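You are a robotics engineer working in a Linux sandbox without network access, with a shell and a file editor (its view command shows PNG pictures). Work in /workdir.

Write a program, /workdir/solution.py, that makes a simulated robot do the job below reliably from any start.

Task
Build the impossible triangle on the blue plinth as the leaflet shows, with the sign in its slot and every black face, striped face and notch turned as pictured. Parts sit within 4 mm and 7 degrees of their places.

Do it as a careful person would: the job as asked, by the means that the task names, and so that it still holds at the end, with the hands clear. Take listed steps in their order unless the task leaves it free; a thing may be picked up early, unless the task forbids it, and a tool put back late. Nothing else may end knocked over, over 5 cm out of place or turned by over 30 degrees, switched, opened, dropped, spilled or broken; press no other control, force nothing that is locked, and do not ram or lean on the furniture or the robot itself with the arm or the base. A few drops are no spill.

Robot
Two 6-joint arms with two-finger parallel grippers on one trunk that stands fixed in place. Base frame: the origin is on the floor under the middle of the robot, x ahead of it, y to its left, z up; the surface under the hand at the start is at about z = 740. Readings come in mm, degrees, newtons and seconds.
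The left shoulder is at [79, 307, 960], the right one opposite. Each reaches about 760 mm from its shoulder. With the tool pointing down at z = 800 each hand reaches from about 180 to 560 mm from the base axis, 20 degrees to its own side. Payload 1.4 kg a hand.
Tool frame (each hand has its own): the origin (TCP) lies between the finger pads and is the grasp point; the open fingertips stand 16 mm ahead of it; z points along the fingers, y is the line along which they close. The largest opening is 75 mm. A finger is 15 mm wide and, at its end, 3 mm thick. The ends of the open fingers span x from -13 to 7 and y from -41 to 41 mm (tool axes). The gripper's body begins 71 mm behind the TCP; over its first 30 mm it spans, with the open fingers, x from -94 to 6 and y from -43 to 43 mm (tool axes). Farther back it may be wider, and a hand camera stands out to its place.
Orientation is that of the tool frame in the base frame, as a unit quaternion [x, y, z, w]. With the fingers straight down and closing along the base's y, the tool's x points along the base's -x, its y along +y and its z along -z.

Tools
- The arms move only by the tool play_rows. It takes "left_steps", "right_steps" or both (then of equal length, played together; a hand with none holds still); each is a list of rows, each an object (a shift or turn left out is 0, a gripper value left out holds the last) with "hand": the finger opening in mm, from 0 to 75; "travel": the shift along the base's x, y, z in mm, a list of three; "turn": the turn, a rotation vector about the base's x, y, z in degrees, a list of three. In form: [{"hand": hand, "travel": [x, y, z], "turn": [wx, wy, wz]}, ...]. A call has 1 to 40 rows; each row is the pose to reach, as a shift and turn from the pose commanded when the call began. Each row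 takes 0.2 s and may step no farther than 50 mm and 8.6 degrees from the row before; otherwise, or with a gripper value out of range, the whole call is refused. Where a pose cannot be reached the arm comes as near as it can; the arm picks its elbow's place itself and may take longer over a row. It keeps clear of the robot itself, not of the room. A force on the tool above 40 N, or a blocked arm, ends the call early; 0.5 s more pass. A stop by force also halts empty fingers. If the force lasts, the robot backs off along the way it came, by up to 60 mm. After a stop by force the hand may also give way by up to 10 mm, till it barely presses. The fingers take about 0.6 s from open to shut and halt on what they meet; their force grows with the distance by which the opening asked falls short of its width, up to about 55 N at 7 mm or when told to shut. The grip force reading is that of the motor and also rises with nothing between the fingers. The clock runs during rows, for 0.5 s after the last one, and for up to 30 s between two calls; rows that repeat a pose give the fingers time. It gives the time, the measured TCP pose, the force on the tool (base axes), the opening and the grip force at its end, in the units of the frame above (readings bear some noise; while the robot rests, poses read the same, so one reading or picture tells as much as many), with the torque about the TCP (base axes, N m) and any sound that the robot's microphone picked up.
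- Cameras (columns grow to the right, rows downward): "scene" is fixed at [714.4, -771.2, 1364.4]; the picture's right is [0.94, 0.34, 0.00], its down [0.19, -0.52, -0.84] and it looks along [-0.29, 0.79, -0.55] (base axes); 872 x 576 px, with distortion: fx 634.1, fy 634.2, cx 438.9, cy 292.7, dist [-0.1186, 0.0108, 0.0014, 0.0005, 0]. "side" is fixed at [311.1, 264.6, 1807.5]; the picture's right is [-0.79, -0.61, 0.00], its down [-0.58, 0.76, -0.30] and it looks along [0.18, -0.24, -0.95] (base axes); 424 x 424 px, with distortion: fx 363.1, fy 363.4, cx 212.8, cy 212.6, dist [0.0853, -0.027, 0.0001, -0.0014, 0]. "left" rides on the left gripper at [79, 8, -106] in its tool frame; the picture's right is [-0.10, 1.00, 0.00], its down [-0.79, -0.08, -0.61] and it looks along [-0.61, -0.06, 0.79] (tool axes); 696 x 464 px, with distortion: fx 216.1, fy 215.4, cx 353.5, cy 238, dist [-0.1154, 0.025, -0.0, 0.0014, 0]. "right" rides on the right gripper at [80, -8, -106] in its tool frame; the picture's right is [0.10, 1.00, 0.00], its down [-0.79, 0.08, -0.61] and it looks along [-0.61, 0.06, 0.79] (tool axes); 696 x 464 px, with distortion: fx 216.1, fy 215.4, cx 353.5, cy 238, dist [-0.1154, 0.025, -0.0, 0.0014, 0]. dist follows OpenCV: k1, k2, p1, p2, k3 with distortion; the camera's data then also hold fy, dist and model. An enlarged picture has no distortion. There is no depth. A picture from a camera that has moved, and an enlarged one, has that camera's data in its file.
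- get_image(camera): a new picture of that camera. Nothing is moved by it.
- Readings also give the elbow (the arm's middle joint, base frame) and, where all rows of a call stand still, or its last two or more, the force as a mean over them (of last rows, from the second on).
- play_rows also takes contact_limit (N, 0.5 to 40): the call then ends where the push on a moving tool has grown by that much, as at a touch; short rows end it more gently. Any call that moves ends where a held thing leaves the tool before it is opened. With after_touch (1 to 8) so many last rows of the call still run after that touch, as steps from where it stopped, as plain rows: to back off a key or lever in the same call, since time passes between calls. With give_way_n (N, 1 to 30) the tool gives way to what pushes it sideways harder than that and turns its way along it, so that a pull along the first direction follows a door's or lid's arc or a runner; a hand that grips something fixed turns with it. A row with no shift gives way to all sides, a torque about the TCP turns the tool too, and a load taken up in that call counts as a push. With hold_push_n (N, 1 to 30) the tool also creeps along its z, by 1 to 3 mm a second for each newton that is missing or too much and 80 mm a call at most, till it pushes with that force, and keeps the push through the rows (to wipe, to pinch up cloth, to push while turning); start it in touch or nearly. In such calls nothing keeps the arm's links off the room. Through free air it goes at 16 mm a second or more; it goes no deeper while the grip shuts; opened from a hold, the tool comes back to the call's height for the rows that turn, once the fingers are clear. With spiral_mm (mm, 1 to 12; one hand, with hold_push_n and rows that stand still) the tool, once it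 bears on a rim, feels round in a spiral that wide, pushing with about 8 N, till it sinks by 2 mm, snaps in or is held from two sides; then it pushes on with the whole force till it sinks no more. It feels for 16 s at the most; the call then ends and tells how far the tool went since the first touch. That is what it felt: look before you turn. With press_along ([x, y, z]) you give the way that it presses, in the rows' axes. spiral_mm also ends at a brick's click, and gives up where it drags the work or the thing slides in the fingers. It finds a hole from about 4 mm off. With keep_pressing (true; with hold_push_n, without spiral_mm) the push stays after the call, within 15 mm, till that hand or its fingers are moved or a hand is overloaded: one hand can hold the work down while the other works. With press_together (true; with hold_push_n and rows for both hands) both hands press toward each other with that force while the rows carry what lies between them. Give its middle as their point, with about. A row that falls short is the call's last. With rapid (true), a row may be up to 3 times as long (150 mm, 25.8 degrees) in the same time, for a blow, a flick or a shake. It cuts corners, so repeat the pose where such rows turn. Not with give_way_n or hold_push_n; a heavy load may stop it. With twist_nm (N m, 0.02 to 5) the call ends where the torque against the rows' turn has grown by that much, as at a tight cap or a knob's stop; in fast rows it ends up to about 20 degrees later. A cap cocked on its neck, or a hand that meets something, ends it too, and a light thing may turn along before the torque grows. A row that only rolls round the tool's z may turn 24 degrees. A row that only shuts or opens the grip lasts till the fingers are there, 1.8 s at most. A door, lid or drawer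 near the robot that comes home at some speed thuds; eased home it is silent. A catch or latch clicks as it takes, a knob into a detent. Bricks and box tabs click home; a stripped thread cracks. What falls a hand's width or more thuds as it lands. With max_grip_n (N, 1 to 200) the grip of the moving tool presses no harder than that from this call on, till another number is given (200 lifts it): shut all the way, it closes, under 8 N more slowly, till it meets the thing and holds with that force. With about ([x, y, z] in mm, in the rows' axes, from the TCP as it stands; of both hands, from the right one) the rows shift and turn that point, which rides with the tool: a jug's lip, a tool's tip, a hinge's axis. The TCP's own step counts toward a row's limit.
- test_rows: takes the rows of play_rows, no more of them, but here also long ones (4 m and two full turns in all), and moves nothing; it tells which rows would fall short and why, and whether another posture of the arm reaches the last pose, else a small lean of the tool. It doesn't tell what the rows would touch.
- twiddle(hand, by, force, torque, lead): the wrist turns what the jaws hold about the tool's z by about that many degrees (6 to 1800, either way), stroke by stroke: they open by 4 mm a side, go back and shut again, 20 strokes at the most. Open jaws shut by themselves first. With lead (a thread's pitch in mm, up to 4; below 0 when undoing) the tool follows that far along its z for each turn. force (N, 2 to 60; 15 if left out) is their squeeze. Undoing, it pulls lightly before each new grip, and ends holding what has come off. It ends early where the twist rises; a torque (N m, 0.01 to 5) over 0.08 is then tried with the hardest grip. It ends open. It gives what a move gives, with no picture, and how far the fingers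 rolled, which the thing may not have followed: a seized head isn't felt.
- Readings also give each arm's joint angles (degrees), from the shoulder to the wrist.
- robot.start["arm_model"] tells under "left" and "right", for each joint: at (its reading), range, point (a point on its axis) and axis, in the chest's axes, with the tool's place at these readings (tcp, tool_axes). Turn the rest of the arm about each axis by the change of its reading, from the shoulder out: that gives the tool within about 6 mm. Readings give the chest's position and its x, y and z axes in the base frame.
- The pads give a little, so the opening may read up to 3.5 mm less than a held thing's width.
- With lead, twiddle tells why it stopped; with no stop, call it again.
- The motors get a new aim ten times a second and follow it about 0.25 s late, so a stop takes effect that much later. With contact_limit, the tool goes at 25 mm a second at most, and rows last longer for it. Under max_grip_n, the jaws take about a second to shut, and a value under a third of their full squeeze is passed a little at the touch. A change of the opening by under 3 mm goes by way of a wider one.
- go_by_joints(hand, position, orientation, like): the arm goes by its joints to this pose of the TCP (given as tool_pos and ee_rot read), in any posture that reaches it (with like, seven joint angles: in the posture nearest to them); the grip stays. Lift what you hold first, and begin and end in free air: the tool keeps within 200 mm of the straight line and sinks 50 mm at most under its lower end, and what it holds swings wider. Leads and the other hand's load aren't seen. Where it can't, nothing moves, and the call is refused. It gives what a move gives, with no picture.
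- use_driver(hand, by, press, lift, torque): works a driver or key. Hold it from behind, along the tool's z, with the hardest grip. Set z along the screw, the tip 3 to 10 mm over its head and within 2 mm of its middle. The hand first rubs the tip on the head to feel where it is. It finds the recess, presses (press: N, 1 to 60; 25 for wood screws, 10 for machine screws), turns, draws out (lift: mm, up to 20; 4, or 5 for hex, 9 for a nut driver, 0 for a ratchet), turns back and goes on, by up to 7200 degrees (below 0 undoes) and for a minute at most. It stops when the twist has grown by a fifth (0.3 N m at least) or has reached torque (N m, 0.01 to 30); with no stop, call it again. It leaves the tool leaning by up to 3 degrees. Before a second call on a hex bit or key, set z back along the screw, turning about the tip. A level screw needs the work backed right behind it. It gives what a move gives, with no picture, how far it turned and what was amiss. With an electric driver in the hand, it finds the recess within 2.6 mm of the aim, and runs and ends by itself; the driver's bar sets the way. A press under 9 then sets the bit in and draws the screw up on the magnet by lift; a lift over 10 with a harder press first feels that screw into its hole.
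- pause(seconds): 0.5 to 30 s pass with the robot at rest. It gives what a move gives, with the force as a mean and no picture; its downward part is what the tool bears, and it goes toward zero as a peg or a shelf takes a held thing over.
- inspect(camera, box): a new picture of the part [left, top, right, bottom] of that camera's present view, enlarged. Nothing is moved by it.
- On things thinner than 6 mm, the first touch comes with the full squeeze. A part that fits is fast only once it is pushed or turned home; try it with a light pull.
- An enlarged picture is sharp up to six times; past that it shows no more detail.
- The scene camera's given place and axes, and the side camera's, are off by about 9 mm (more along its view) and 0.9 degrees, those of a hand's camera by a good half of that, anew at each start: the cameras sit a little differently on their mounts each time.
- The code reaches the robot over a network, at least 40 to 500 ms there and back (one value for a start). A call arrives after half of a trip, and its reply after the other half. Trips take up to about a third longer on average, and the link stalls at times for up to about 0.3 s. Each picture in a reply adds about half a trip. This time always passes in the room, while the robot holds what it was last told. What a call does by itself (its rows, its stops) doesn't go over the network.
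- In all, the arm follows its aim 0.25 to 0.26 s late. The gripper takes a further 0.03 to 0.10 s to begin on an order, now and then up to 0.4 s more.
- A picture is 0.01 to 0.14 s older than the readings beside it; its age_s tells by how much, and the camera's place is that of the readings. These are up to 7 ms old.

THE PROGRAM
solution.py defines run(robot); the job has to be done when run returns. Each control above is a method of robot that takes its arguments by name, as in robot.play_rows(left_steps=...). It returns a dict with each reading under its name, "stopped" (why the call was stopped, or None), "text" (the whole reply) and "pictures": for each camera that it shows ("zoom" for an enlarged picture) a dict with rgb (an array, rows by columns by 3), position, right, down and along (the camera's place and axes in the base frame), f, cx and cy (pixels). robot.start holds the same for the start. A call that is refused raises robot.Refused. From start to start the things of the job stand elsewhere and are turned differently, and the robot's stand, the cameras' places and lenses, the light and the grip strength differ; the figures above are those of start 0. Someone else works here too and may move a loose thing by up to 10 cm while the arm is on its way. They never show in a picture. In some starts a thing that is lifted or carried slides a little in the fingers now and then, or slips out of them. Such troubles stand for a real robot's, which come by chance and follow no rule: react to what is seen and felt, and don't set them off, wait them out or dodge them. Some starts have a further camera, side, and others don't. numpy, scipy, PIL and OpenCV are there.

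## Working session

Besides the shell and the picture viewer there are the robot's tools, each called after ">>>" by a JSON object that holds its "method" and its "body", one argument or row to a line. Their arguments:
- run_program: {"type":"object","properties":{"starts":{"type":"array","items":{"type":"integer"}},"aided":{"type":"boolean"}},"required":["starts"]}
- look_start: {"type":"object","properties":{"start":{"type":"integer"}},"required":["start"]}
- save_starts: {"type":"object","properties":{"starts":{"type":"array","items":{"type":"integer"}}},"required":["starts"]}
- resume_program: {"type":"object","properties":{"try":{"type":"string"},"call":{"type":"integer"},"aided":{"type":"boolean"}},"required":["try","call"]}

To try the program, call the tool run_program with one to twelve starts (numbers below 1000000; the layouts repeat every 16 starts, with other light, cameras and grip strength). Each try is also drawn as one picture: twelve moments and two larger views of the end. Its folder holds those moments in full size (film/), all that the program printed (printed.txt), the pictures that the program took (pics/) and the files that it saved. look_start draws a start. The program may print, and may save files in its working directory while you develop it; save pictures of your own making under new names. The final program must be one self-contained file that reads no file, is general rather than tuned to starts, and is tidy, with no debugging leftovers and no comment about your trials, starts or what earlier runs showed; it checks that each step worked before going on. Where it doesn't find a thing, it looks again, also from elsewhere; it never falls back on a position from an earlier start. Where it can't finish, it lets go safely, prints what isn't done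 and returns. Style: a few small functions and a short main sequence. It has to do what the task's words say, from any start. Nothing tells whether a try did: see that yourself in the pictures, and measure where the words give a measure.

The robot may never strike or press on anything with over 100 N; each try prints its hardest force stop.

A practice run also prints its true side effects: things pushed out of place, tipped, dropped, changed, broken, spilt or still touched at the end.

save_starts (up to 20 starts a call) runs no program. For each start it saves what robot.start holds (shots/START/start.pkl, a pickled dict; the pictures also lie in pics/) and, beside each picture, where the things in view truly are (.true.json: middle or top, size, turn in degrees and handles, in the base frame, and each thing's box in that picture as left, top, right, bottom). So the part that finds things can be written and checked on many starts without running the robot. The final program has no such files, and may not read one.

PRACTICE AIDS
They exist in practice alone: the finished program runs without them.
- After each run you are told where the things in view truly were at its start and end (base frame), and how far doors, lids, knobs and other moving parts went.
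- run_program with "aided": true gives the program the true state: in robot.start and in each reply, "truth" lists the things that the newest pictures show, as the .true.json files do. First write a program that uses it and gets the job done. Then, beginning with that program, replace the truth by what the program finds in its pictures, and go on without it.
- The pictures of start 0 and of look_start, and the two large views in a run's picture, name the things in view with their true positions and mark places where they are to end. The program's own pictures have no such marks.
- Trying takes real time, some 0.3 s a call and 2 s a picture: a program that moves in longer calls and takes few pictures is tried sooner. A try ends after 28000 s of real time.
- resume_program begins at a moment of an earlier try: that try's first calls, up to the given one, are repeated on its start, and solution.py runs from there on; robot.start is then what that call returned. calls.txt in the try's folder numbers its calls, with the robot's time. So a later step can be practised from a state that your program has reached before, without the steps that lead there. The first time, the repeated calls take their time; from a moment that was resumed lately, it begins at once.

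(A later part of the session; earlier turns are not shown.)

View /workdir/view/a.png

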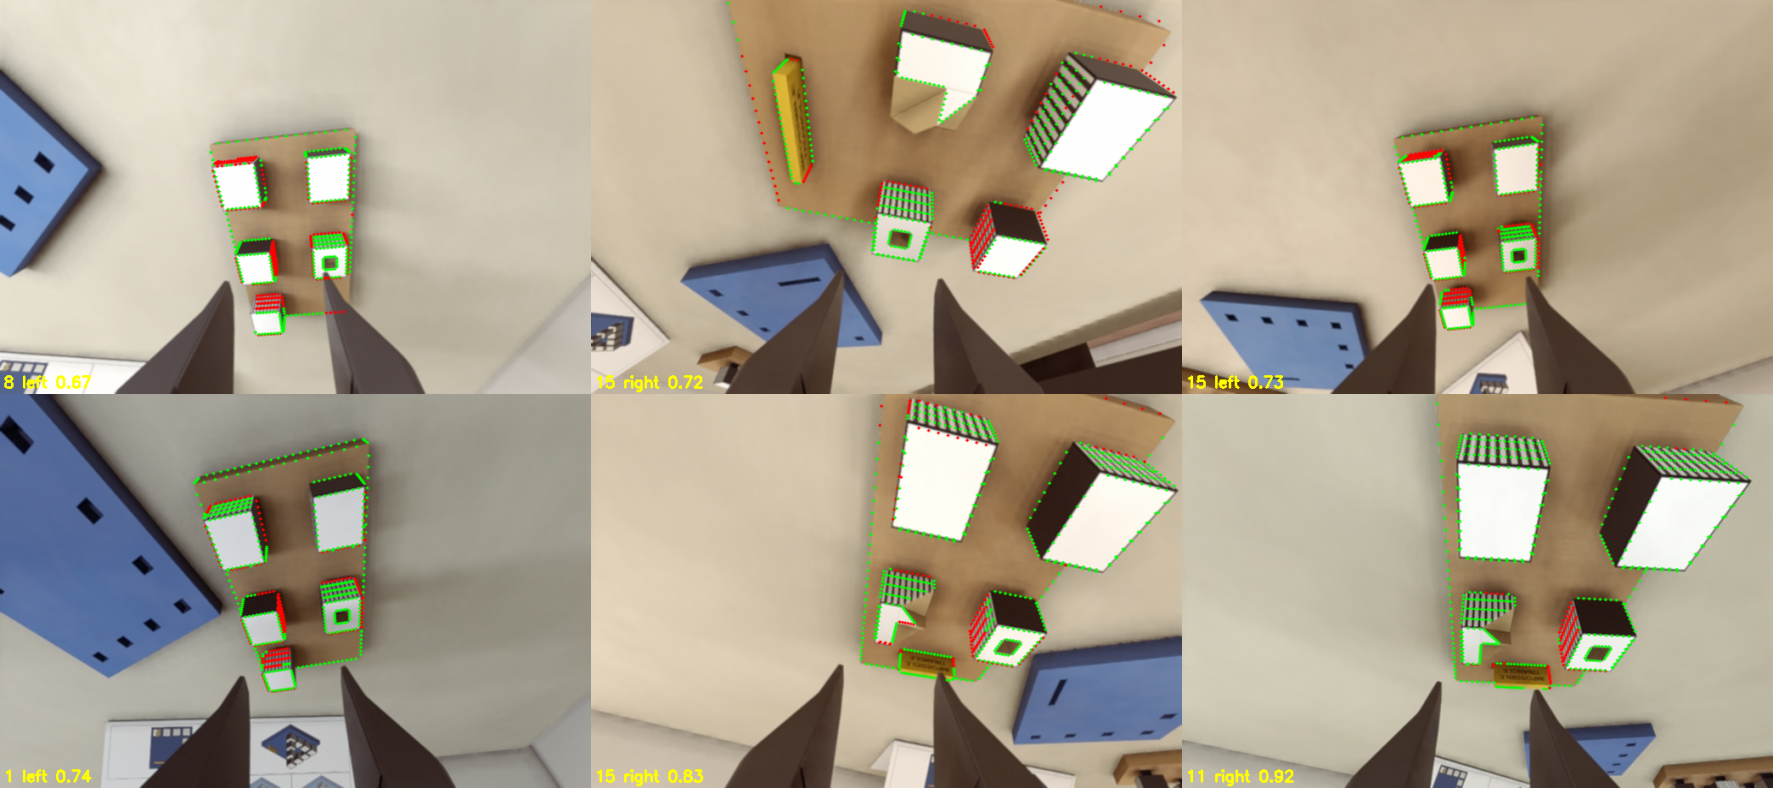

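```bash
cd /workdir && ls -la . src dev runs && cat src/10_geometry.py src/20_shapes.py
```

```text
.:
total 52
drwxr-xr-x  9 agent agent  4096 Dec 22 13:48 .
drwxr-xr-x 22 root  root   4096 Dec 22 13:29 ..
drwxr-xr-x  2 agent agent  4096 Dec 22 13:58 dev
drwxr-xr-x  2 agent agent  4096 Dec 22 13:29 pics
drwxr-xr-x 18 agent agent  4096 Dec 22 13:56 runs
drwxr-xr-x 18 agent agent  4096 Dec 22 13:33 shots
-rw-r--r--  1 agent agent 13177 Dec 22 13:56 solution.py
drwxr-xr-x  2 agent agent  4096 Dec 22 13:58 src
drwxr-xr-x  3 agent agent  4096 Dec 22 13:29 start0
drwxr-xr-x  2 agent agent  4096 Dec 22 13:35 view

dev:
total 96
drwxr-xr-x 2 agent agent  4096 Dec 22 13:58 .
drwxr-xr-x 9 agent agent  4096 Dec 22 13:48 ..
-rw-r--r-- 1 agent agent  1420 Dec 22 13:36 base.py
-rw-r--r-- 1 agent agent   513 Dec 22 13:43 base2.py
-rw-r--r-- 1 agent agent 23222 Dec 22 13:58 bias.pkl
-rw-r--r-- 1 agent agent   465 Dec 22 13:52 cams.py
-rw-r--r-- 1 agent agent  1925 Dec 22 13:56 collect.py
-rw-r--r-- 1 agent agent   713 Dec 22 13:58 draw.py
-rw-r--r-- 1 agent agent  2463 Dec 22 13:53 feas.py
-rw-r--r-- 1 agent agent  1044 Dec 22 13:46 grip.py
-rw-r--r-- 1 agent agent  1890 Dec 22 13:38 kin.py
-rw-r--r-- 1 agent agent  1523 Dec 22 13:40 kin0.py
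-rw-r--r-- 1 agent agent   854 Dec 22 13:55 leaf.py
-rw-r--r-- 1 agent agent  2521 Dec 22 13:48 meas.py
-rw-r--r-- 1 agent agent   432 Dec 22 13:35 mont.py
-rw-r--r-- 1 agent agent  1091 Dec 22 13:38 reach.py
-rw-r--r-- 1 agent agent   590 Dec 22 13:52 sysid.py
-rw-r--r-- 1 agent agent  2020 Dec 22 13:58 t1.py
-rw-r--r-- 1 agent agent  1350 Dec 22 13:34 tab.py

runs:
total 72
drwxr-xr-x 18 agent agent 4096 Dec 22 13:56 .
drwxr-xr-x  9 agent agent 4096 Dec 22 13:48 ..
drwxr-xr-x  3 agent agent 4096 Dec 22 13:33 002_start1
drwxr-xr-x  4 agent agent 4096 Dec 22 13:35 003_start4
drwxr-xr-x  4 agent agent 4096 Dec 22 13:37 004_start4
drwxr-xr-x  4 agent agent 4096 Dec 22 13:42 005_start0
drwxr-xr-x  4 agent agent 4096 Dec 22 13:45 006_start0
drwxr-xr-x  4 agent agent 4096 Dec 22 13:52 007_start0
drwxr-xr-x  4 agent agent 4096 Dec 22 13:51 007_start5
drwxr-xr-x  4 agent agent 4096 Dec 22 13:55 008_start13
drwxr-xr-x  4 agent agent 4096 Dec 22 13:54 008_start2
drwxr-xr-x  4 agent agent 4096 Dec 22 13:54 008_start9
drwxr-xr-x  4 agent agent 4096 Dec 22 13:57 009_start1
drwxr-xr-x  4 agent agent 4096 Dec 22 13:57 009_start11
drwxr-xr-x  4 agent agent 4096 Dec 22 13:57 009_start15
drwxr-xr-x  4 agent agent 4096 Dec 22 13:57 009_start2
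drwxr-xr-x  4 agent agent 4096 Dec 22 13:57 009_start8
drwxr-xr-x  4 agent agent 4096 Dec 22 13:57 009_start9

src:
total 32
drwxr-xr-x 2 agent agent 4096 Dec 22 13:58 .
drwxr-xr-x 9 agent agent 4096 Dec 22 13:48 ..
-rw-r--r-- 1 agent agent 2567 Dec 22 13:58 10_geometry.py
-rw-r--r-- 1 agent agent 5627 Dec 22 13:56 20_shapes.py
-rw-r--r-- 1 agent agent 6714 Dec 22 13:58 30_vision.py
-rw-r--r-- 1 agent agent 3077 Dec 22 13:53 40_kin.py
"""Builds the impossible triangle on the blue plinth. Lengths are in mm, angles in degrees."""
import collections
import itertools

import cv2
import numpy as np
from numpy.linalg import inv, norm
from scipy.spatial import ConvexHull
from scipy.spatial.transform import Rotation

X, Y, Z = np.eye(3)


# ---------------------------------------------------------------- poses and solids

def pose(position=(0, 0, 0), turn=(0, 0, 0)):
    """The 4 x 4 pose, or a stack of them, with this position and rotation vector."""
    position, turn = np.broadcast_arrays(np.asarray(position, float), np.asarray(turn, float))
    result = np.tile(np.eye(4), position.shape[:-1] + (1, 1))
    result[..., :3, :3] = Rotation.from_rotvec(np.radians(turn)).as_matrix()
    result[..., :3, 3] = position
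    return result


def moved(frame, points):
    return points @ np.swapaxes(frame[..., :3, :3], -1, -2) + frame[..., None, :3, 3]


def gap(start, goal):
    """The shift and turn, in the outer axes, that lead from one pose to another."""
    turn = Rotation.from_matrix(goal[..., :3, :3] @ np.swapaxes(start[..., :3, :3], -1, -2))
    return np.concatenate([goal[..., :3, 3] - start[..., :3, 3], turn.as_rotvec(degrees=True)], -1)


def nudged(frame, step):
    result = pose(turn=step[..., 3:]) @ frame
    result[..., :3, 3] = frame[..., :3, 3] + step[..., :3]
    return result


class Solid:
    """A convex body: its bounding planes and points along its edges."""

    def __init__(self, corners):
        hull = ConvexHull(corners)
        self.planes = np.unique(hull.equations.round(5), axis=0)
        self.corners = hull.points[hull.vertices]
        touching = np.abs(self.corners @ self.planes[:, :3].T + self.planes[:, 3]) < 0.01
        ends = [self.corners[[i, j]] for i, j in itertools.combinations(range(len(self.corners)), 2)
                if (touching[i] & touching[j]).sum() > 1]
        self.points = np.vstack([np.linspace(a, b, int(norm(b - a) / 8) + 2) for a, b in ends])

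    def heights(self, points):
        return points @ self.planes[:, :3].T + self.planes[:, 3]

    def hides(self, eye, points, margin):
        near, far = self.heights(eye) - margin, self.heights(points) - margin
        crossing = near / np.where(near == far, 1e-9, near - far)
        enter = np.where(near > 0, crossing, 0).max(-1)
        leave = np.where(far > 0, crossing, 1).min(-1)
        return (enter < leave) & ~((near > 0) & (far > 0)).any(-1)


def box_corners(centre, size):
    return np.array(list(itertools.product((-.5, .5), repeat=3))) * size + centre


# ---------------------------------------------------------------- what the kit and the hand look like
# A mark is a point on an edge that shows in pictures. Its rows are: the point, the way along the
# edge, the way across it, a normal that has to face the eye, a normal that has to face away (or
# zero), and the mix of red, green and blue that rises across it. The way across is as long as the
# free room to the next such edge.

POINT, ALONG, ACROSS, FRONT, BACK, TINT = range(6)
LIGHTER = np.array([.3, .4, .3])
LESS_BLUE = np.array([.9, 0, -.6])
LESS_BROWN = np.array([-.7, 0, 1.])
LESS_YELLOW = np.array([-.5, -.4, .9])

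BOARD_HEIGHT = 24
HOLE_DEPTH = 14
PLAY = .8
CUBE = np.array([32., 32, 32])
PEG = np.array([12., 12, 26])
SIGN = np.array([50., 6, 36])
PRINT_BORDER = .8


def edge(start, end, across, front, tint, back=(0, 0, 0), spacing=4., room=50.):
    start, end = np.asarray(start, float), np.asarray(end, float)
    length = norm(end - start)
    count = max(1, round(length / spacing))
    return np.array([[start + (end - start) * (i + 1) / (count + 1), (end - start) / length,
                      across / norm(across) * room, front, back, tint] for i in range(count)])


def outline(centre, size, normal, tint, rim=0, spacing=4.):
    """Marks round a rectangle; rim is 1 for its edges against the background, -1 for the others."""
    u, v = (axis * size / 2 for axis in (X, Y, Z) if axis @ normal == 0)
    return np.vstack([edge(centre + a - b, centre + a + b, a, normal, tint, rim * a / norm(a), spacing)
                      for a, b in ((u, v), (-u, v), (v, u), (-v, u))])


def silhouette(centre, size, tint, spacing=4.):
    return np.vstack([outline(centre + n * size / 2, size, n, tint, 1, spacing) for n in (X, Y, Z, -X, -Y, -Z)])


def cube_marks():
    stripes = [edge((x + side * .85, 16 * face, -18), (x + side * .85, 16 * face, 18), side * X, face * Y,
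                    LIGHTER, spacing=12, room=3.7)
               for x in 3.72 * np.arange(-3.5, 4) for side in (-1, 1) for face in (-1, 1)]
    peg = silhouette(-29 * Z, PEG, LESS_BLUE, 3)
    return np.vstack(stripes + [silhouette(0 * Z, CUBE, LIGHTER), peg[peg[:, POINT, 2] < -17],
                                outline(16 * Z, CUBE - 2 * PRINT_BORDER, Z, -LIGHTER)])


def notched_marks():
    marks = cube_marks()
    uncut = marks[:, POINT, 2] < marks[:, POINT, 0] + 11
    rim = np.array([(4, 15, 16), (4, -4, 16), (-8, -4, 16), (4, -16, 16)])
    return np.vstack([marks[uncut]] + [edge(a, b, np.cross(b - a, Z), Z, -Z, spacing=2) for a, b in zip(rim, rim[1:])])


class Kind:
    """A kind of loose part. Its plug, of the given size, ends `foot` under its origin."""

    def __init__(self, name, solids, marks, turns, plug=PEG, foot=42):
        self.name, self.marks, self.plug, self.foot = name, marks, plug, foot
        self.solids = [Solid(corners) for corners in solids]
        self.symmetries = pose(turn=np.outer(turns, Z))

    def seated(self, x, y, z=0, yaw=0):
        """Its pose in the hole whose mouth is at x, y, z."""
        return pose((x, y, z + self.foot - HOLE_DEPTH), yaw * Z)


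BLOCK, STEM = box_corners(0, CUBE), box_corners(-29 * Z, PEG)
CUT_BLOCK = [c for c in BLOCK if c[2] < c[0] + 12] + [(x, y, x + 12) for x in (-16, 4) for y in (-16, 16)]
PLAIN = Kind("plain cube", [BLOCK, STEM], cube_marks(), (0, 180))
SOCKET = Kind("socket cube", [BLOCK, STEM],
              np.vstack([cube_marks(), outline(16 * Z, PEG + PLAY, Z, Z, spacing=2.5)]), (0, 180))
NOTCHED = Kind("notched cube", [CUT_BLOCK + [(-8, -4, 16), (-16, 4, 8)], STEM], notched_marks(), (0,))
TITLE = Kind("sign", [box_corners(-7 * Z, SIGN)], silhouette(-7 * Z, SIGN, LESS_YELLOW, 2.5), (0, 180), SIGN, 25)


class Pattern:
    """A kind of board; its origin is the middle of its top."""

    def __init__(self, name, size, tint, holes, slots):
        self.name, self.tint, self.holes, self.slots = name, tint, holes, slots
        self.size = np.array([*size, BOARD_HEIGHT])
        middle = -BOARD_HEIGHT / 2 * Z
        self.solids = [Solid(box_corners(middle, self.size))]
        mouths = [outline(np.array([x, y, 0]), plug + PLAY, Z, LIGHTER, spacing=3.5)
                  for plug, places in ((PEG, holes), (SIGN, slots)) for x, y in places]
        self.marks = np.vstack(mouths + [silhouette(middle, self.size, tint, 6),
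                                         outline(0 * Z, self.size, Z, -LIGHTER, -1, 9)])


PLINTH = Pattern("plinth", (184, 184), LESS_BLUE,
                 [(-66, y) for y in (-66, -22, 22, 66)] + [(x, -66) for x in (-22, 22, 66)], [(48, 66)])
HOLDER_HOLES = [(x, y) for y in (-68, 2) for x in (-35, 35)]
CUBE_HOLDER = Pattern("cube holder", (124, 190), LESS_BROWN, HOLDER_HOLES + [(35, 69)], [])
SIGN_HOLDER = Pattern("sign holder", (124, 190), LESS_BROWN, HOLDER_HOLES, [(0, 69)])

# A finger, level by level from its tip: z, least x, and y of its inside and outside from the pad.
FINGER = np.array([(16, -6, 0, 3), (-12, -29, 2, 8.5), (-34, -50, 3.5, 17), (-54, -96, 5, 27), (-68, -96, 5, 27)])
FINGER_BACK = 6
FINGERS = {side: [Solid([(x, side * y, z) for z, least, *ys in FINGER[i:i + 2] for x in (least, FINGER_BACK) for y in ys])
                  for i in range(len(FINGER) - 1)] for side in (-1, 1)}
PALM = [Solid(box_corners((-45, 0, -79), (102, 88, 26))), Solid(box_corners((-54, 0, -135), (76, 58, 90)))]


def hand_solids(opening):
    """The hand's solids, without its camera, with their poses in the tool's frame."""
    fingers = [(solid, pose(side * opening / 2 * Y)) for side in FINGERS for solid in FINGERS[side]]
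    return fingers + [(solid, np.eye(4)) for solid in PALM]
```

```bash
cd /workdir && cat src/30_vision.py src/40_kin.py
```

```text
# ---------------------------------------------------------------- fitting shapes to pictures

Fit = collections.namedtuple("Fit", "pose found shown")
Fit.share = property(lambda fit: fit.found / max(fit.shown, 1))
Fit.score = property(lambda fit: 2 * fit.found - fit.shown)
RANDOM = np.random.default_rng(0)


class View:
    """A picture with its camera."""

    def __init__(self, picture, shift=0):
        self.rgb = cv2.GaussianBlur(np.asarray(picture["rgb"], np.float32), (0, 0), .6)
        self.size = np.array(self.rgb.shape[1::-1])
        self.eye = np.array(picture["position"]) + shift
        self.axes = np.array([picture["right"], picture["down"], picture["along"]])
        self.focal = np.array([picture["f"], picture.get("fy", picture["f"])])
        self.centre = np.array([picture["cx"], picture["cy"]])
        self.dist = np.array(picture.get("dist", np.zeros(5)), float)

    def pixels(self, points):
        local = (points - self.eye) @ self.axes.T
        flat = np.clip(local[..., :2] / np.maximum(local[..., 2:], 1), -9, 9)
        square = (flat ** 2).sum(-1, keepdims=True)
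        return flat * (1 + self.dist[0] * square + self.dist[1] * square ** 2) * self.focal + self.centre

    def on_level(self, pixels, height):
        """Where the rays through these pixels meet a level plane."""
        flat = cv2.undistortPoints((pixels - self.centre) / self.focal, np.eye(3), self.dist)[:, 0]
        rays = np.column_stack([flat, np.ones(len(flat))]) @ self.axes
        return self.eye + rays * ((height - self.eye[2]) / np.minimum(rays[:, 2:], -1e-3))

    def contains(self, pixels):
        return ((pixels > 3) & (pixels < self.size - 4)).all(-1)

    def colours(self, pixels):
        table = pixels.reshape(len(pixels), -1, 2).astype(np.float32)
        found = cv2.remap(self.rgb, table, None, cv2.INTER_CUBIC, borderMode=cv2.BORDER_REPLICATE)
        return found.reshape(pixels.shape[:-1] + (3,))


def placed(marks, frame):
    result = marks.copy()
    result[:, :TINT] = marks[:, :TINT] @ frame[:3, :3].T
    result[:, POINT] += frame[:3, 3]
    return result


def hidden(eye, points, solids, margin):
    result = np.zeros(len(points), bool)
    for solid, frame in solids:
        local = moved(inv(frame), np.vstack([eye, points]))
        result |= solid.hides(local[0], local[1:], margin)
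    return result


def in_sight(view, marks, own, frame, others):
    """The marks that the camera sees of a thing at this pose, past its own and other solids."""
    eye = moved(inv(frame), view.eye[None])[0]
    rays = eye - marks[:, POINT]
    rays /= norm(rays, axis=1, keepdims=True)
    marks = marks[((rays * marks[:, FRONT]).sum(1) > .1) & ((rays * marks[:, BACK]).sum(1) < .03)]
    points = moved(frame, marks[:, POINT])
    return marks[view.contains(view.pixels(points)) & ~hidden(eye, marks[:, POINT], own, -.2)
                 & ~hidden(view.eye, points, others, .7)]


def edge_axes(view, marks):
    """Each placed mark's pixel, its ways along and across the edge there, and its room in pixels."""
    pixels = view.pixels(marks[:, POINT])
    along = view.pixels(marks[:, POINT] + marks[:, ALONG]) - pixels
    along /= norm(along, axis=1, keepdims=True) + 1e-9
    across = along[:, ::-1] * (1, -1)
    room = ((view.pixels(marks[:, POINT] + marks[:, ACROSS] / 100) - pixels) * across).sum(1) * 100
    return pixels, along, across * np.sign(room)[:, None], np.abs(room)


def edge_offsets(view, marks, radius):
    """How far across each placed mark its edge lies in the picture, how clear it is, and which way."""
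    pixels, along, across, room = edge_axes(view, marks)
    steps = np.arange(-radius - 1.5, radius + 1.6, .5)
    lines = pixels[:, None] + steps[:, None] * across[:, None]
    colours = np.mean([view.colours(lines + k * along[:, None]) for k in (-1.5, 0, 1.5)], 0)
    level = (colours * marks[:, None, TINT]).sum(-1)
    rise = level[:, 4:] - level[:, :-4]
    before, peak, after = rise[:, :-2], rise[:, 1:-1], rise[:, 2:]
    clarity = np.clip(peak / (colours[:, 3:-3].mean(-1) + 25) * 8 - .4, 0, 1) * (peak >= before) * (peak > after)
    clarity *= (peak > .3 * peak.max(1, keepdims=True)) * (room > 2 * radius)[:, None]
    best = np.arange(len(marks)), (clarity * (1.5 - np.abs(steps[3:-3]) / radius)).argmax(1)
    fine = (after - before)[best] / np.maximum((2 * peak - before - after)[best], 1e-6) / 4
    return steps[3:-3][best[1]] + np.clip(fine, -.25, .25), clarity[best], across


def rough_fit(view, marks, frames, pivot, spread, reach):
    """Breeds poses from the given ones, till the colours differ most across the marks."""
    marks = marks[norm(marks[:, ACROSS], axis=1) > 10]
    marks = marks[RANDOM.permutation(len(marks))[:130]]
    for scale in .68 ** np.arange(7):
        frames = frames[RANDOM.integers(len(frames), size=max(len(frames), 260))]
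        steps = RANDOM.normal(size=(len(frames), 6)) * spread * scale
        frames = pose(pivot + steps[:, :3], steps[:, 3:]) @ pose(-pivot) @ frames
        way = marks[:, ACROSS] / 50 * reach * scale * RANDOM.uniform(.5, 1.5, (len(marks), 1))
        inner, outer = (view.colours(view.pixels(moved(frames, marks[:, POINT] + k * way))) for k in (-1, 1))
        rise = ((outer - inner) * marks[:, TINT]).sum(-1) / ((outer + inner).mean(-1) + 50)
        frames = frames[np.argsort(-np.clip(rise * 6, -.3, 1).sum(1))[:16]]
    return frames[0]


def fine_fit(view, marks, own, frame, others, spread, radii=(10, 6, 3, 2, 2), expected=None):
    """Lays the marks on their edges; spread tells how far from the expected pose the thing may be."""
    expected = frame if expected is None else expected
    for index, radius in enumerate(radii):
        if index in (0, len(radii) - 2):
            shown = in_sight(view, marks, own, frame, others)
        if len(shown) < 8:
            return Fit(expected, 0, len(shown))
        offsets, clarity, across = edge_offsets(view, placed(shown, frame), radius)
        trials = view.pixels(moved(nudged(frame, np.eye(7, 6, -1) * .01), shown[:, POINT]))
        rates = ((trials[1:] - trials[0]) * across).sum(-1).T * 100
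        left = offsets
        for scale in radius * np.array([.7, .5, .3, .2]):
            weight = clarity / (1 + (left / scale) ** 2) ** 2 / (radius / 2) ** 2
            step = np.linalg.solve(rates.T * weight @ rates + np.diag(spread ** -2.),
                                   rates.T @ (weight * offsets) + gap(frame, expected) / spread ** 2)
            left = offsets - rates @ step
        frame = nudged(frame, step)
    usable = edge_axes(view, placed(shown, frame))[3] > 2 * radii[-1]
    return Fit(frame, int(((clarity > .2) & (np.abs(left) < 1.2)).sum()), int(usable.sum()))


# ---------------------------------------------------------------- the arms

def leaning(heading, lean, position=(0, 0, 0)):
    """The tool pointing down, then leaned towards a heading; the fingers close across the heading."""
    heading, lean = np.broadcast_arrays(heading, lean)
    return pose(position, heading[..., None] * Z) @ pose(turn=(180 - lean)[..., None] * Y)


class Chain:
    """An arm's six joints."""
    USED = [0, 1, 3, 4, 5, 6]
    EASY = np.array([0., 45, 65, 40, 90, 0])

    def __init__(self, start, side):
        model = start["arm_model"][side]
        axes, origin = np.array(start["chest axes"]), np.array(start["chest position"])
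        self.at, self.range, points, directions = (np.array(model[key], float)[self.USED]
                                                   for key in ("at", "range", "point", "axis"))
        self.points, self.axes = points @ axes + origin, directions @ axes
        self.tool = pose(model["tcp"] @ axes + origin,
                         Rotation.from_matrix((model["tool_axes"] @ axes).T).as_rotvec(degrees=True))
        upper, fore = np.diff(self.points[1:4], axis=0)
        self.length = norm(upper) + norm(fore)
        self.straight = self.at[2] - np.degrees(np.arccos(upper @ fore / norm(upper) / norm(fore)))
        self.range[2, 0] = self.straight + 4

    def forward(self, angles):
        """The tool's poses, and how they change with each joint, for a stack of joint angles."""
        frame, lines = np.tile(np.eye(4), (len(angles), 1, 1)), []
        for point, axis, change in zip(self.points, self.axes, (angles - self.at).T):
            lines.append((frame[:, :3, :3] @ point + frame[:, :3, 3], frame[:, :3, :3] @ axis))
            frame = frame @ pose(point, np.outer(change, axis)) @ pose(-point)
        tool = frame @ self.tool
        return tool, np.stack([np.hstack([np.radians(np.cross(axis, tool[:, :3, 3] - point)), axis])
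                               for point, axis in lines], -1)

    def solve(self, goals):
        """Joint angles for a stack of tool poses, and by how much they miss."""
        angles, weight = np.tile(self.EASY, (len(goals), 1)), np.array([1, 1, 1, 3., 3, 3])
        for _ in range(16):
            tool, rates = self.forward(angles)
            miss, rates = gap(tool, goals) * weight, rates * weight[:, None]
            back = rates.transpose(0, 2, 1)
            step = np.linalg.solve(back @ rates + .02 * np.eye(6), back @ miss[..., None])[..., 0]
            step /= np.maximum(1, np.abs(step).max(1, keepdims=True) / 30)
            angles = np.clip(angles + step, *self.range.T)
        return angles, norm(miss, axis=1)

    def spare(self, goals):
        """How much reach (mm) and joint travel (degrees) is left at each pose; below 0 if none."""
        angles, miss = self.solve(goals)
        stretch = self.length * (1 - np.cos(np.radians(angles[:, 2] - self.straight) / 2))
        travel = np.minimum(angles - self.range[:, 0], self.range[:, 1] - angles).min(1)
        return np.where(miss < 1, np.minimum(stretch, travel), -miss)
```

```bash
cd /workdir && cat dev/feas.py dev/collect.py dev/t1.py dev/draw.py dev/kin.py
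```

```text
import sys,time;sys.path.insert(0,'dev')
from kin import truth,start
exec(''.join(open(f'src/{f}.py').read() for f in('10_geometry','20_shapes','40_kin')))
def clearance(tools,hand,obst):
    pts=np.vstack([moved(T,s.points) for s,T in obst]);hp=np.vstack([moved(T,s.corners) for s,T in hand])
    loc=moved(inv(tools),pts);c=np.min([s.heights(moved(inv(T),loc)).max(-1).min(-1) for s,T in hand],0)
    w=moved(tools,hp);d=np.min([s.heights(moved(inv(T),w)).max(-1).min(-1) for s,T in obst],0)
    return np.minimum(np.minimum(c,d),w[...,2].min(-1)-740)
def hand(side,w): return hand_solids(w)+[(Solid(moved(pose((86,8 if side=='left' else -8,-116),(0,-37.5,0)),box_corners(0,(24,24,20)))),np.eye(4)),(Solid(box_corners((30,4 if side=='left' else -4,-119),(100,12,8))),np.eye(4))]
th=np.arange(-40,66,2.5)
def rg(ok): return '%3d..%2d'%(th[ok].min(),th[ok].max()) if ok.any() else '   --  '
steps=[(TITLE,48,66,0),(SOCKET,66,-66,0),(PLAIN,-66,-66,0),(PLAIN,-66,66,0),(PLAIN,-66,22,0),(PLAIN,-66,-22,0),(PLAIN,-22,-66,0),(PLAIN,22,-66,0),(SOCKET,66,-66,44),(NOTCHED,66,-66,88)]
KN={'plain cube':PLAIN,'socket cube':SOCKET,'notched cube':NOTCHED,'title sign':TITLE}
for s in map(int,sys.argv[2:]):
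    st=start(s);T=truth(s);B={t['name']:pose(np.add(t['centre'],12*Z),t['yaw']*Z) for t in T if t['name'] not in KN}
    parts=[(KN[t['name']],pose(t['centre'][:2]+[750+KN[t['name']].foot],t['yaw']*Z)) for t in T if t['name'] in KN]
    C={a:Chain(st,a) for a in('left','right')};ob0=[(p.solids[0],B[p.name]) for p in(PLINTH,CUBE_HOLDER,SIGN_HOLDER)]
    def line(k,P,ob,opts):
        o=[]
        for a,h in opts:
            w=(32 if k is not TITLE else (50 if h%180 else 6))+8
            tools=P@leaning(h,th,(0,0,4 if k is not TITLE else 10));ok=C[a].spare(tools)>6
            if ok.any(): ok[ok]=clearance(tools[ok],hand(a,w),ob)>2
            if ok.any(): o.append(f'{a[0]}{h}:{rg(ok)}')
        return ' '.join(o)
    opts=[(a,h) for a in C for h in(0,90,180,270)]
    ob=list(ob0)
    for i,(k,x,y,z) in enumerate(steps):
        P=B['plinth']@k.seated(x,y,z)
        if str(i) in sys.argv[1]: print(s,'place',k.name[:5],(x,y,z),line(k,P,ob,opts))
        ob+=[(q,P) for q in k.solids]
    for i,(k,P) in enumerate(parts):
        if 'P' in sys.argv[1] or ('S' in sys.argv[1] and k is TITLE)or ('N' in sys.argv[1] and k is NOTCHED): print(s,' pick',k.name[:5],P[:2,3],line(k,P,ob0+[(q,Q) for j,(kk,Q) in enumerate(parts) if j!=i for q in kk.solids],opts))
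import pickle
class Arm:
    def __init__(self, robot, side):
        self.robot, self.side, self.reply = robot, side, robot.start
        self.chain = Chain(robot.start, side)
        self.aim = self.read
    @property
    def read(self):
        return pose(self.reply[self.side+"_tool_pos"], Rotation.from_quat(self.reply[self.side+"_ee_rot"]).as_rotvec(degrees=True))
    def glide(self, goal, hand, pace=30):
        way=gap(self.aim,goal);n=int(max(norm(way[:3])/pace,norm(way[3:])/7))+1
        rows=[dict(travel=list(way[:3]*(i+1)/n),turn=list(way[3:]*(i+1)/n),hand=hand) for i in range(n)]
        self.reply=self.robot.play_rows(**{self.side+'_steps':rows+rows[-1:]});self.aim=goal
def run(robot):
    T=robot.start['truth'];T=T if isinstance(T,list) else T['things']
    B={t['name']:pose(np.add(t['centre'],12*Z),t['yaw']*Z) for t in T}
    data=[]
    for side,holder in(('left','cube holder'),('right','sign holder')):
        a=Arm(robot,side);home=a.aim
        for name,spots in((holder,[((35,2,85),90,20),((-35,2,85),180,20),((35,-68,85),0,20),((0,-30,150),90,0)]),('plinth',[((66,-66,85),180,20),((-66,-66,70),90 if side=='left' else 180,20),((22,-66,70),90,20)])):
            if name not in B: continue
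            for p,h,l in spots:
                th=np.arange(l,50,5.);G=B[name]@leaning(h,th,p);ok=a.chain.spare(G)>8
                if not ok.any(): continue
                G=G[ok][0];up=G.copy();up[2,3]=900
                if norm(gap(a.aim,G)[:2])>150: a.glide(up,52)
                a.glide(G,52)
                r=robot.inspect(camera=side,box=[135,10,570,300]);c=r['pictures']['zoom'];c['rgb']=cv2.imencode('.png',c['rgb'])[1]
                data.append(dict(side=side,board=name,pic=c,reply={k:v for k,v in a.reply.items() if k not in('pictures','truth')},truth=r['truth']))
        a.glide(pose((280,400 if side=='left' else -400,960),180*Y),75)
    pickle.dump(data,open('data.pkl','wb'))
import sys,time,pickle,glob;sys.path.insert(0,'dev')
from kin import truth,start
exec(''.join(open(f).read() for f in sorted(glob.glob('src/[1-4]0*.py'))+['dev/draw.py']))
np.set_printoptions(precision=1,suppress=True,linewidth=200,floatmode='fixed',sign=' ')
KN={'plain cube':PLAIN,'socket cube':SOCKET,'notched cube':NOTCHED,'title sign':TITLE};PT={p.name:p for p in(PLINTH,CUBE_HOLDER,SIGN_HOLDER)}
ims=[];res=[]
for s in (1,2,8,9,11,15):
    T=truth(s);B={t['name']:pose(np.add(t['centre'],12*Z),t['yaw']*Z) for t in T if t['name'] not in KN}
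    parts=[(KN[t['name']],pose(t['centre'][:2]+[750+KN[t['name']].foot],t['yaw']*Z)) for t in T if t['name'] in KN]
    for d in pickle.load(open(f'runs/009_start{s}/data.pkl','rb')):
        c=d['pic'];c['rgb']=cv2.imdecode(c['rgb'],1);v=View(c);r=d['reply'];sd=d['side']
        tool=pose(r[sd+'_tool_pos'],Rotation.from_quat(r[sd+'_ee_rot']).as_rotvec(degrees=True))
        F=B[d['board']];p=PT[d['board']];loc=[(k,inv(F)@P) for k,P in parts];loc=[(k,L) for k,L in loc if norm(L[:2,3])<90]
        marks=np.vstack([p.marks]+[placed(k.marks,L) for k,L in loc]);own=[(p.solids[0],np.eye(4))]+[(q,L) for k,L in loc for q in k.solids]
        oth=[(q,tool@L) for q,L in hand_solids(r[sd+'_gripper_width'])]
        t0=time.time()
        f0=rough_fit(v,in_sight(v,marks,own,F,oth),F[None],v.eye,np.array([5,5,5,2.5,2.5,2.5]),12)
        t1=time.time()
        f=fine_fit(v,marks,own,f0,oth,np.array([20,20,20,6,6,6.]))
        bias=gap(tool,F@inv(f.pose)@tool)
        print(s,sd[0],d['board'][:6],f.found,f.shown,'%.2f'%f.share,bias,'rough err %.1f %.1f'%(norm(gap(f0,f.pose)[:3]),norm(gap(f0,f.pose)[3:])),'%.2f %.2f'%(t1-t0,time.time()-t1))
        ims.append((f.share,draw(v,[placed(in_sight(v,marks,own,f.pose,oth),f.pose)],f'{s} {sd} {f.share:.2f}')))
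        res.append((s,sd,np.array(r[sd+'_joint angles'])[Chain.USED],tool,bias,f.share))
pickle.dump(res,open('dev/bias.pkl','wb'))
ims.sort(key=lambda x:x[0]);sheet([i for _,i in ims[:4]+ims[20::40]],'view/a.png')
def draw(view,items,txt=''):
    im=np.clip(255*(view.rgb/255)**.75,0,255).astype('u1').copy()
    for marks in items:
        if len(marks)==0: continue
        o,c,a=edge_offsets(view,marks,2);px=view.pixels(marks[:,POINT])
        for p,ok in zip(px,(c>.2)&(np.abs(o)<1.2)): cv2.circle(im,(int(p[0]*16),int(p[1]*16)),18,(0,255,0) if ok else (255,0,0),-1,cv2.LINE_AA,4)
    cv2.putText(im,txt,(4,im.shape[0]-8),0,.6,(255,255,0),2)
    return im
def sheet(ims,path,cols=3,sc=.85):
    ims=[cv2.resize(i,(int(696*sc),int(464*sc)),interpolation=cv2.INTER_AREA) for i in ims]
    ims+=[0*ims[0]]*(-len(ims)%cols)
    cv2.imwrite(path,np.vstack([np.hstack(ims[i:i+cols]) for i in range(0,len(ims),cols)])[...,::-1])
import numpy as np,pickle,json
from scipy.spatial.transform import Rotation as Rot
import cv2
def rot(v): return cv2.Rodrigues(np.asarray(v,float))[0]
def rotvec(R): return cv2.Rodrigues(R)[0].ravel()
def down(h,pitch=0):
    return rot([0,0,np.radians(h)])@rot([0,-np.radians(pitch),0])@np.diag([-1.,1,-1])
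class Kin:
    def __init__(s,start,side):
        m=start['arm_model'][side];k=[0,1,3,4,5,6]
        C=np.array(start['chest axes']).T;c=np.array(start['chest position'])
        s.q0=np.radians(m['at'])[k];s.lim=np.radians(m['range'])[k]
        s.pt=np.array(m['point'])[k]@C.T+c;s.ax=np.array(m['axis'])[k]@C.T
        s.ax/=np.linalg.norm(s.ax,axis=1)[:,None]
        s.p0=C@m['tcp']+c;s.R0=C@np.array(m['tool_axes']).T
    def fk(s,q,jac=False):
        R=np.eye(3);t=np.zeros(3);A=[];P=[]
        for a,p,d in zip(s.ax,s.pt,q-s.q0):
            A.append(R@a);P.append(R@p+t)
            r=rot(a*d);t=t+R@(p-r@p);R=R@r
        p=R@s.p0+t;R=R@s.R0
        if jac:
            A=np.array(A);return p,R,np.vstack([np.cross(A,p-np.array(P)).T,A.T])
        return p,R
    def ik(s,p,R,q=None):
        q=np.radians([0,45,60,40,90,0.]) if q is None else q.copy()
        W=np.array([1,1,1,200,200,200.])
        for i in range(60):
            a,B,J=s.fk(q,True);e=np.r_[p-a,rotvec(R@B.T)]*W
            if np.linalg.norm(e)<.2:break
            J=J*W[:,None];d=np.linalg.solve(J.T@J+25*np.eye(6),J.T@e)
            q=np.clip(q+d*min(1,.5/np.abs(d).max()),s.lim[:,0],s.lim[:,1])
        return q,np.linalg.norm(e)
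def truth(s):
    T={}
    for c in ('scene','side','left','right'):
        try:
            for t in json.load(open(f'/workdir/shots/{s}/pics/000_{c}.true.json'))['things']: T.setdefault((t['name'],tuple(t['centre'])),t)
        except FileNotFoundError: pass
    return list(T.values())
def start(s): return pickle.load(open(f'/workdir/shots/{s}/start.pkl','rb'))
```

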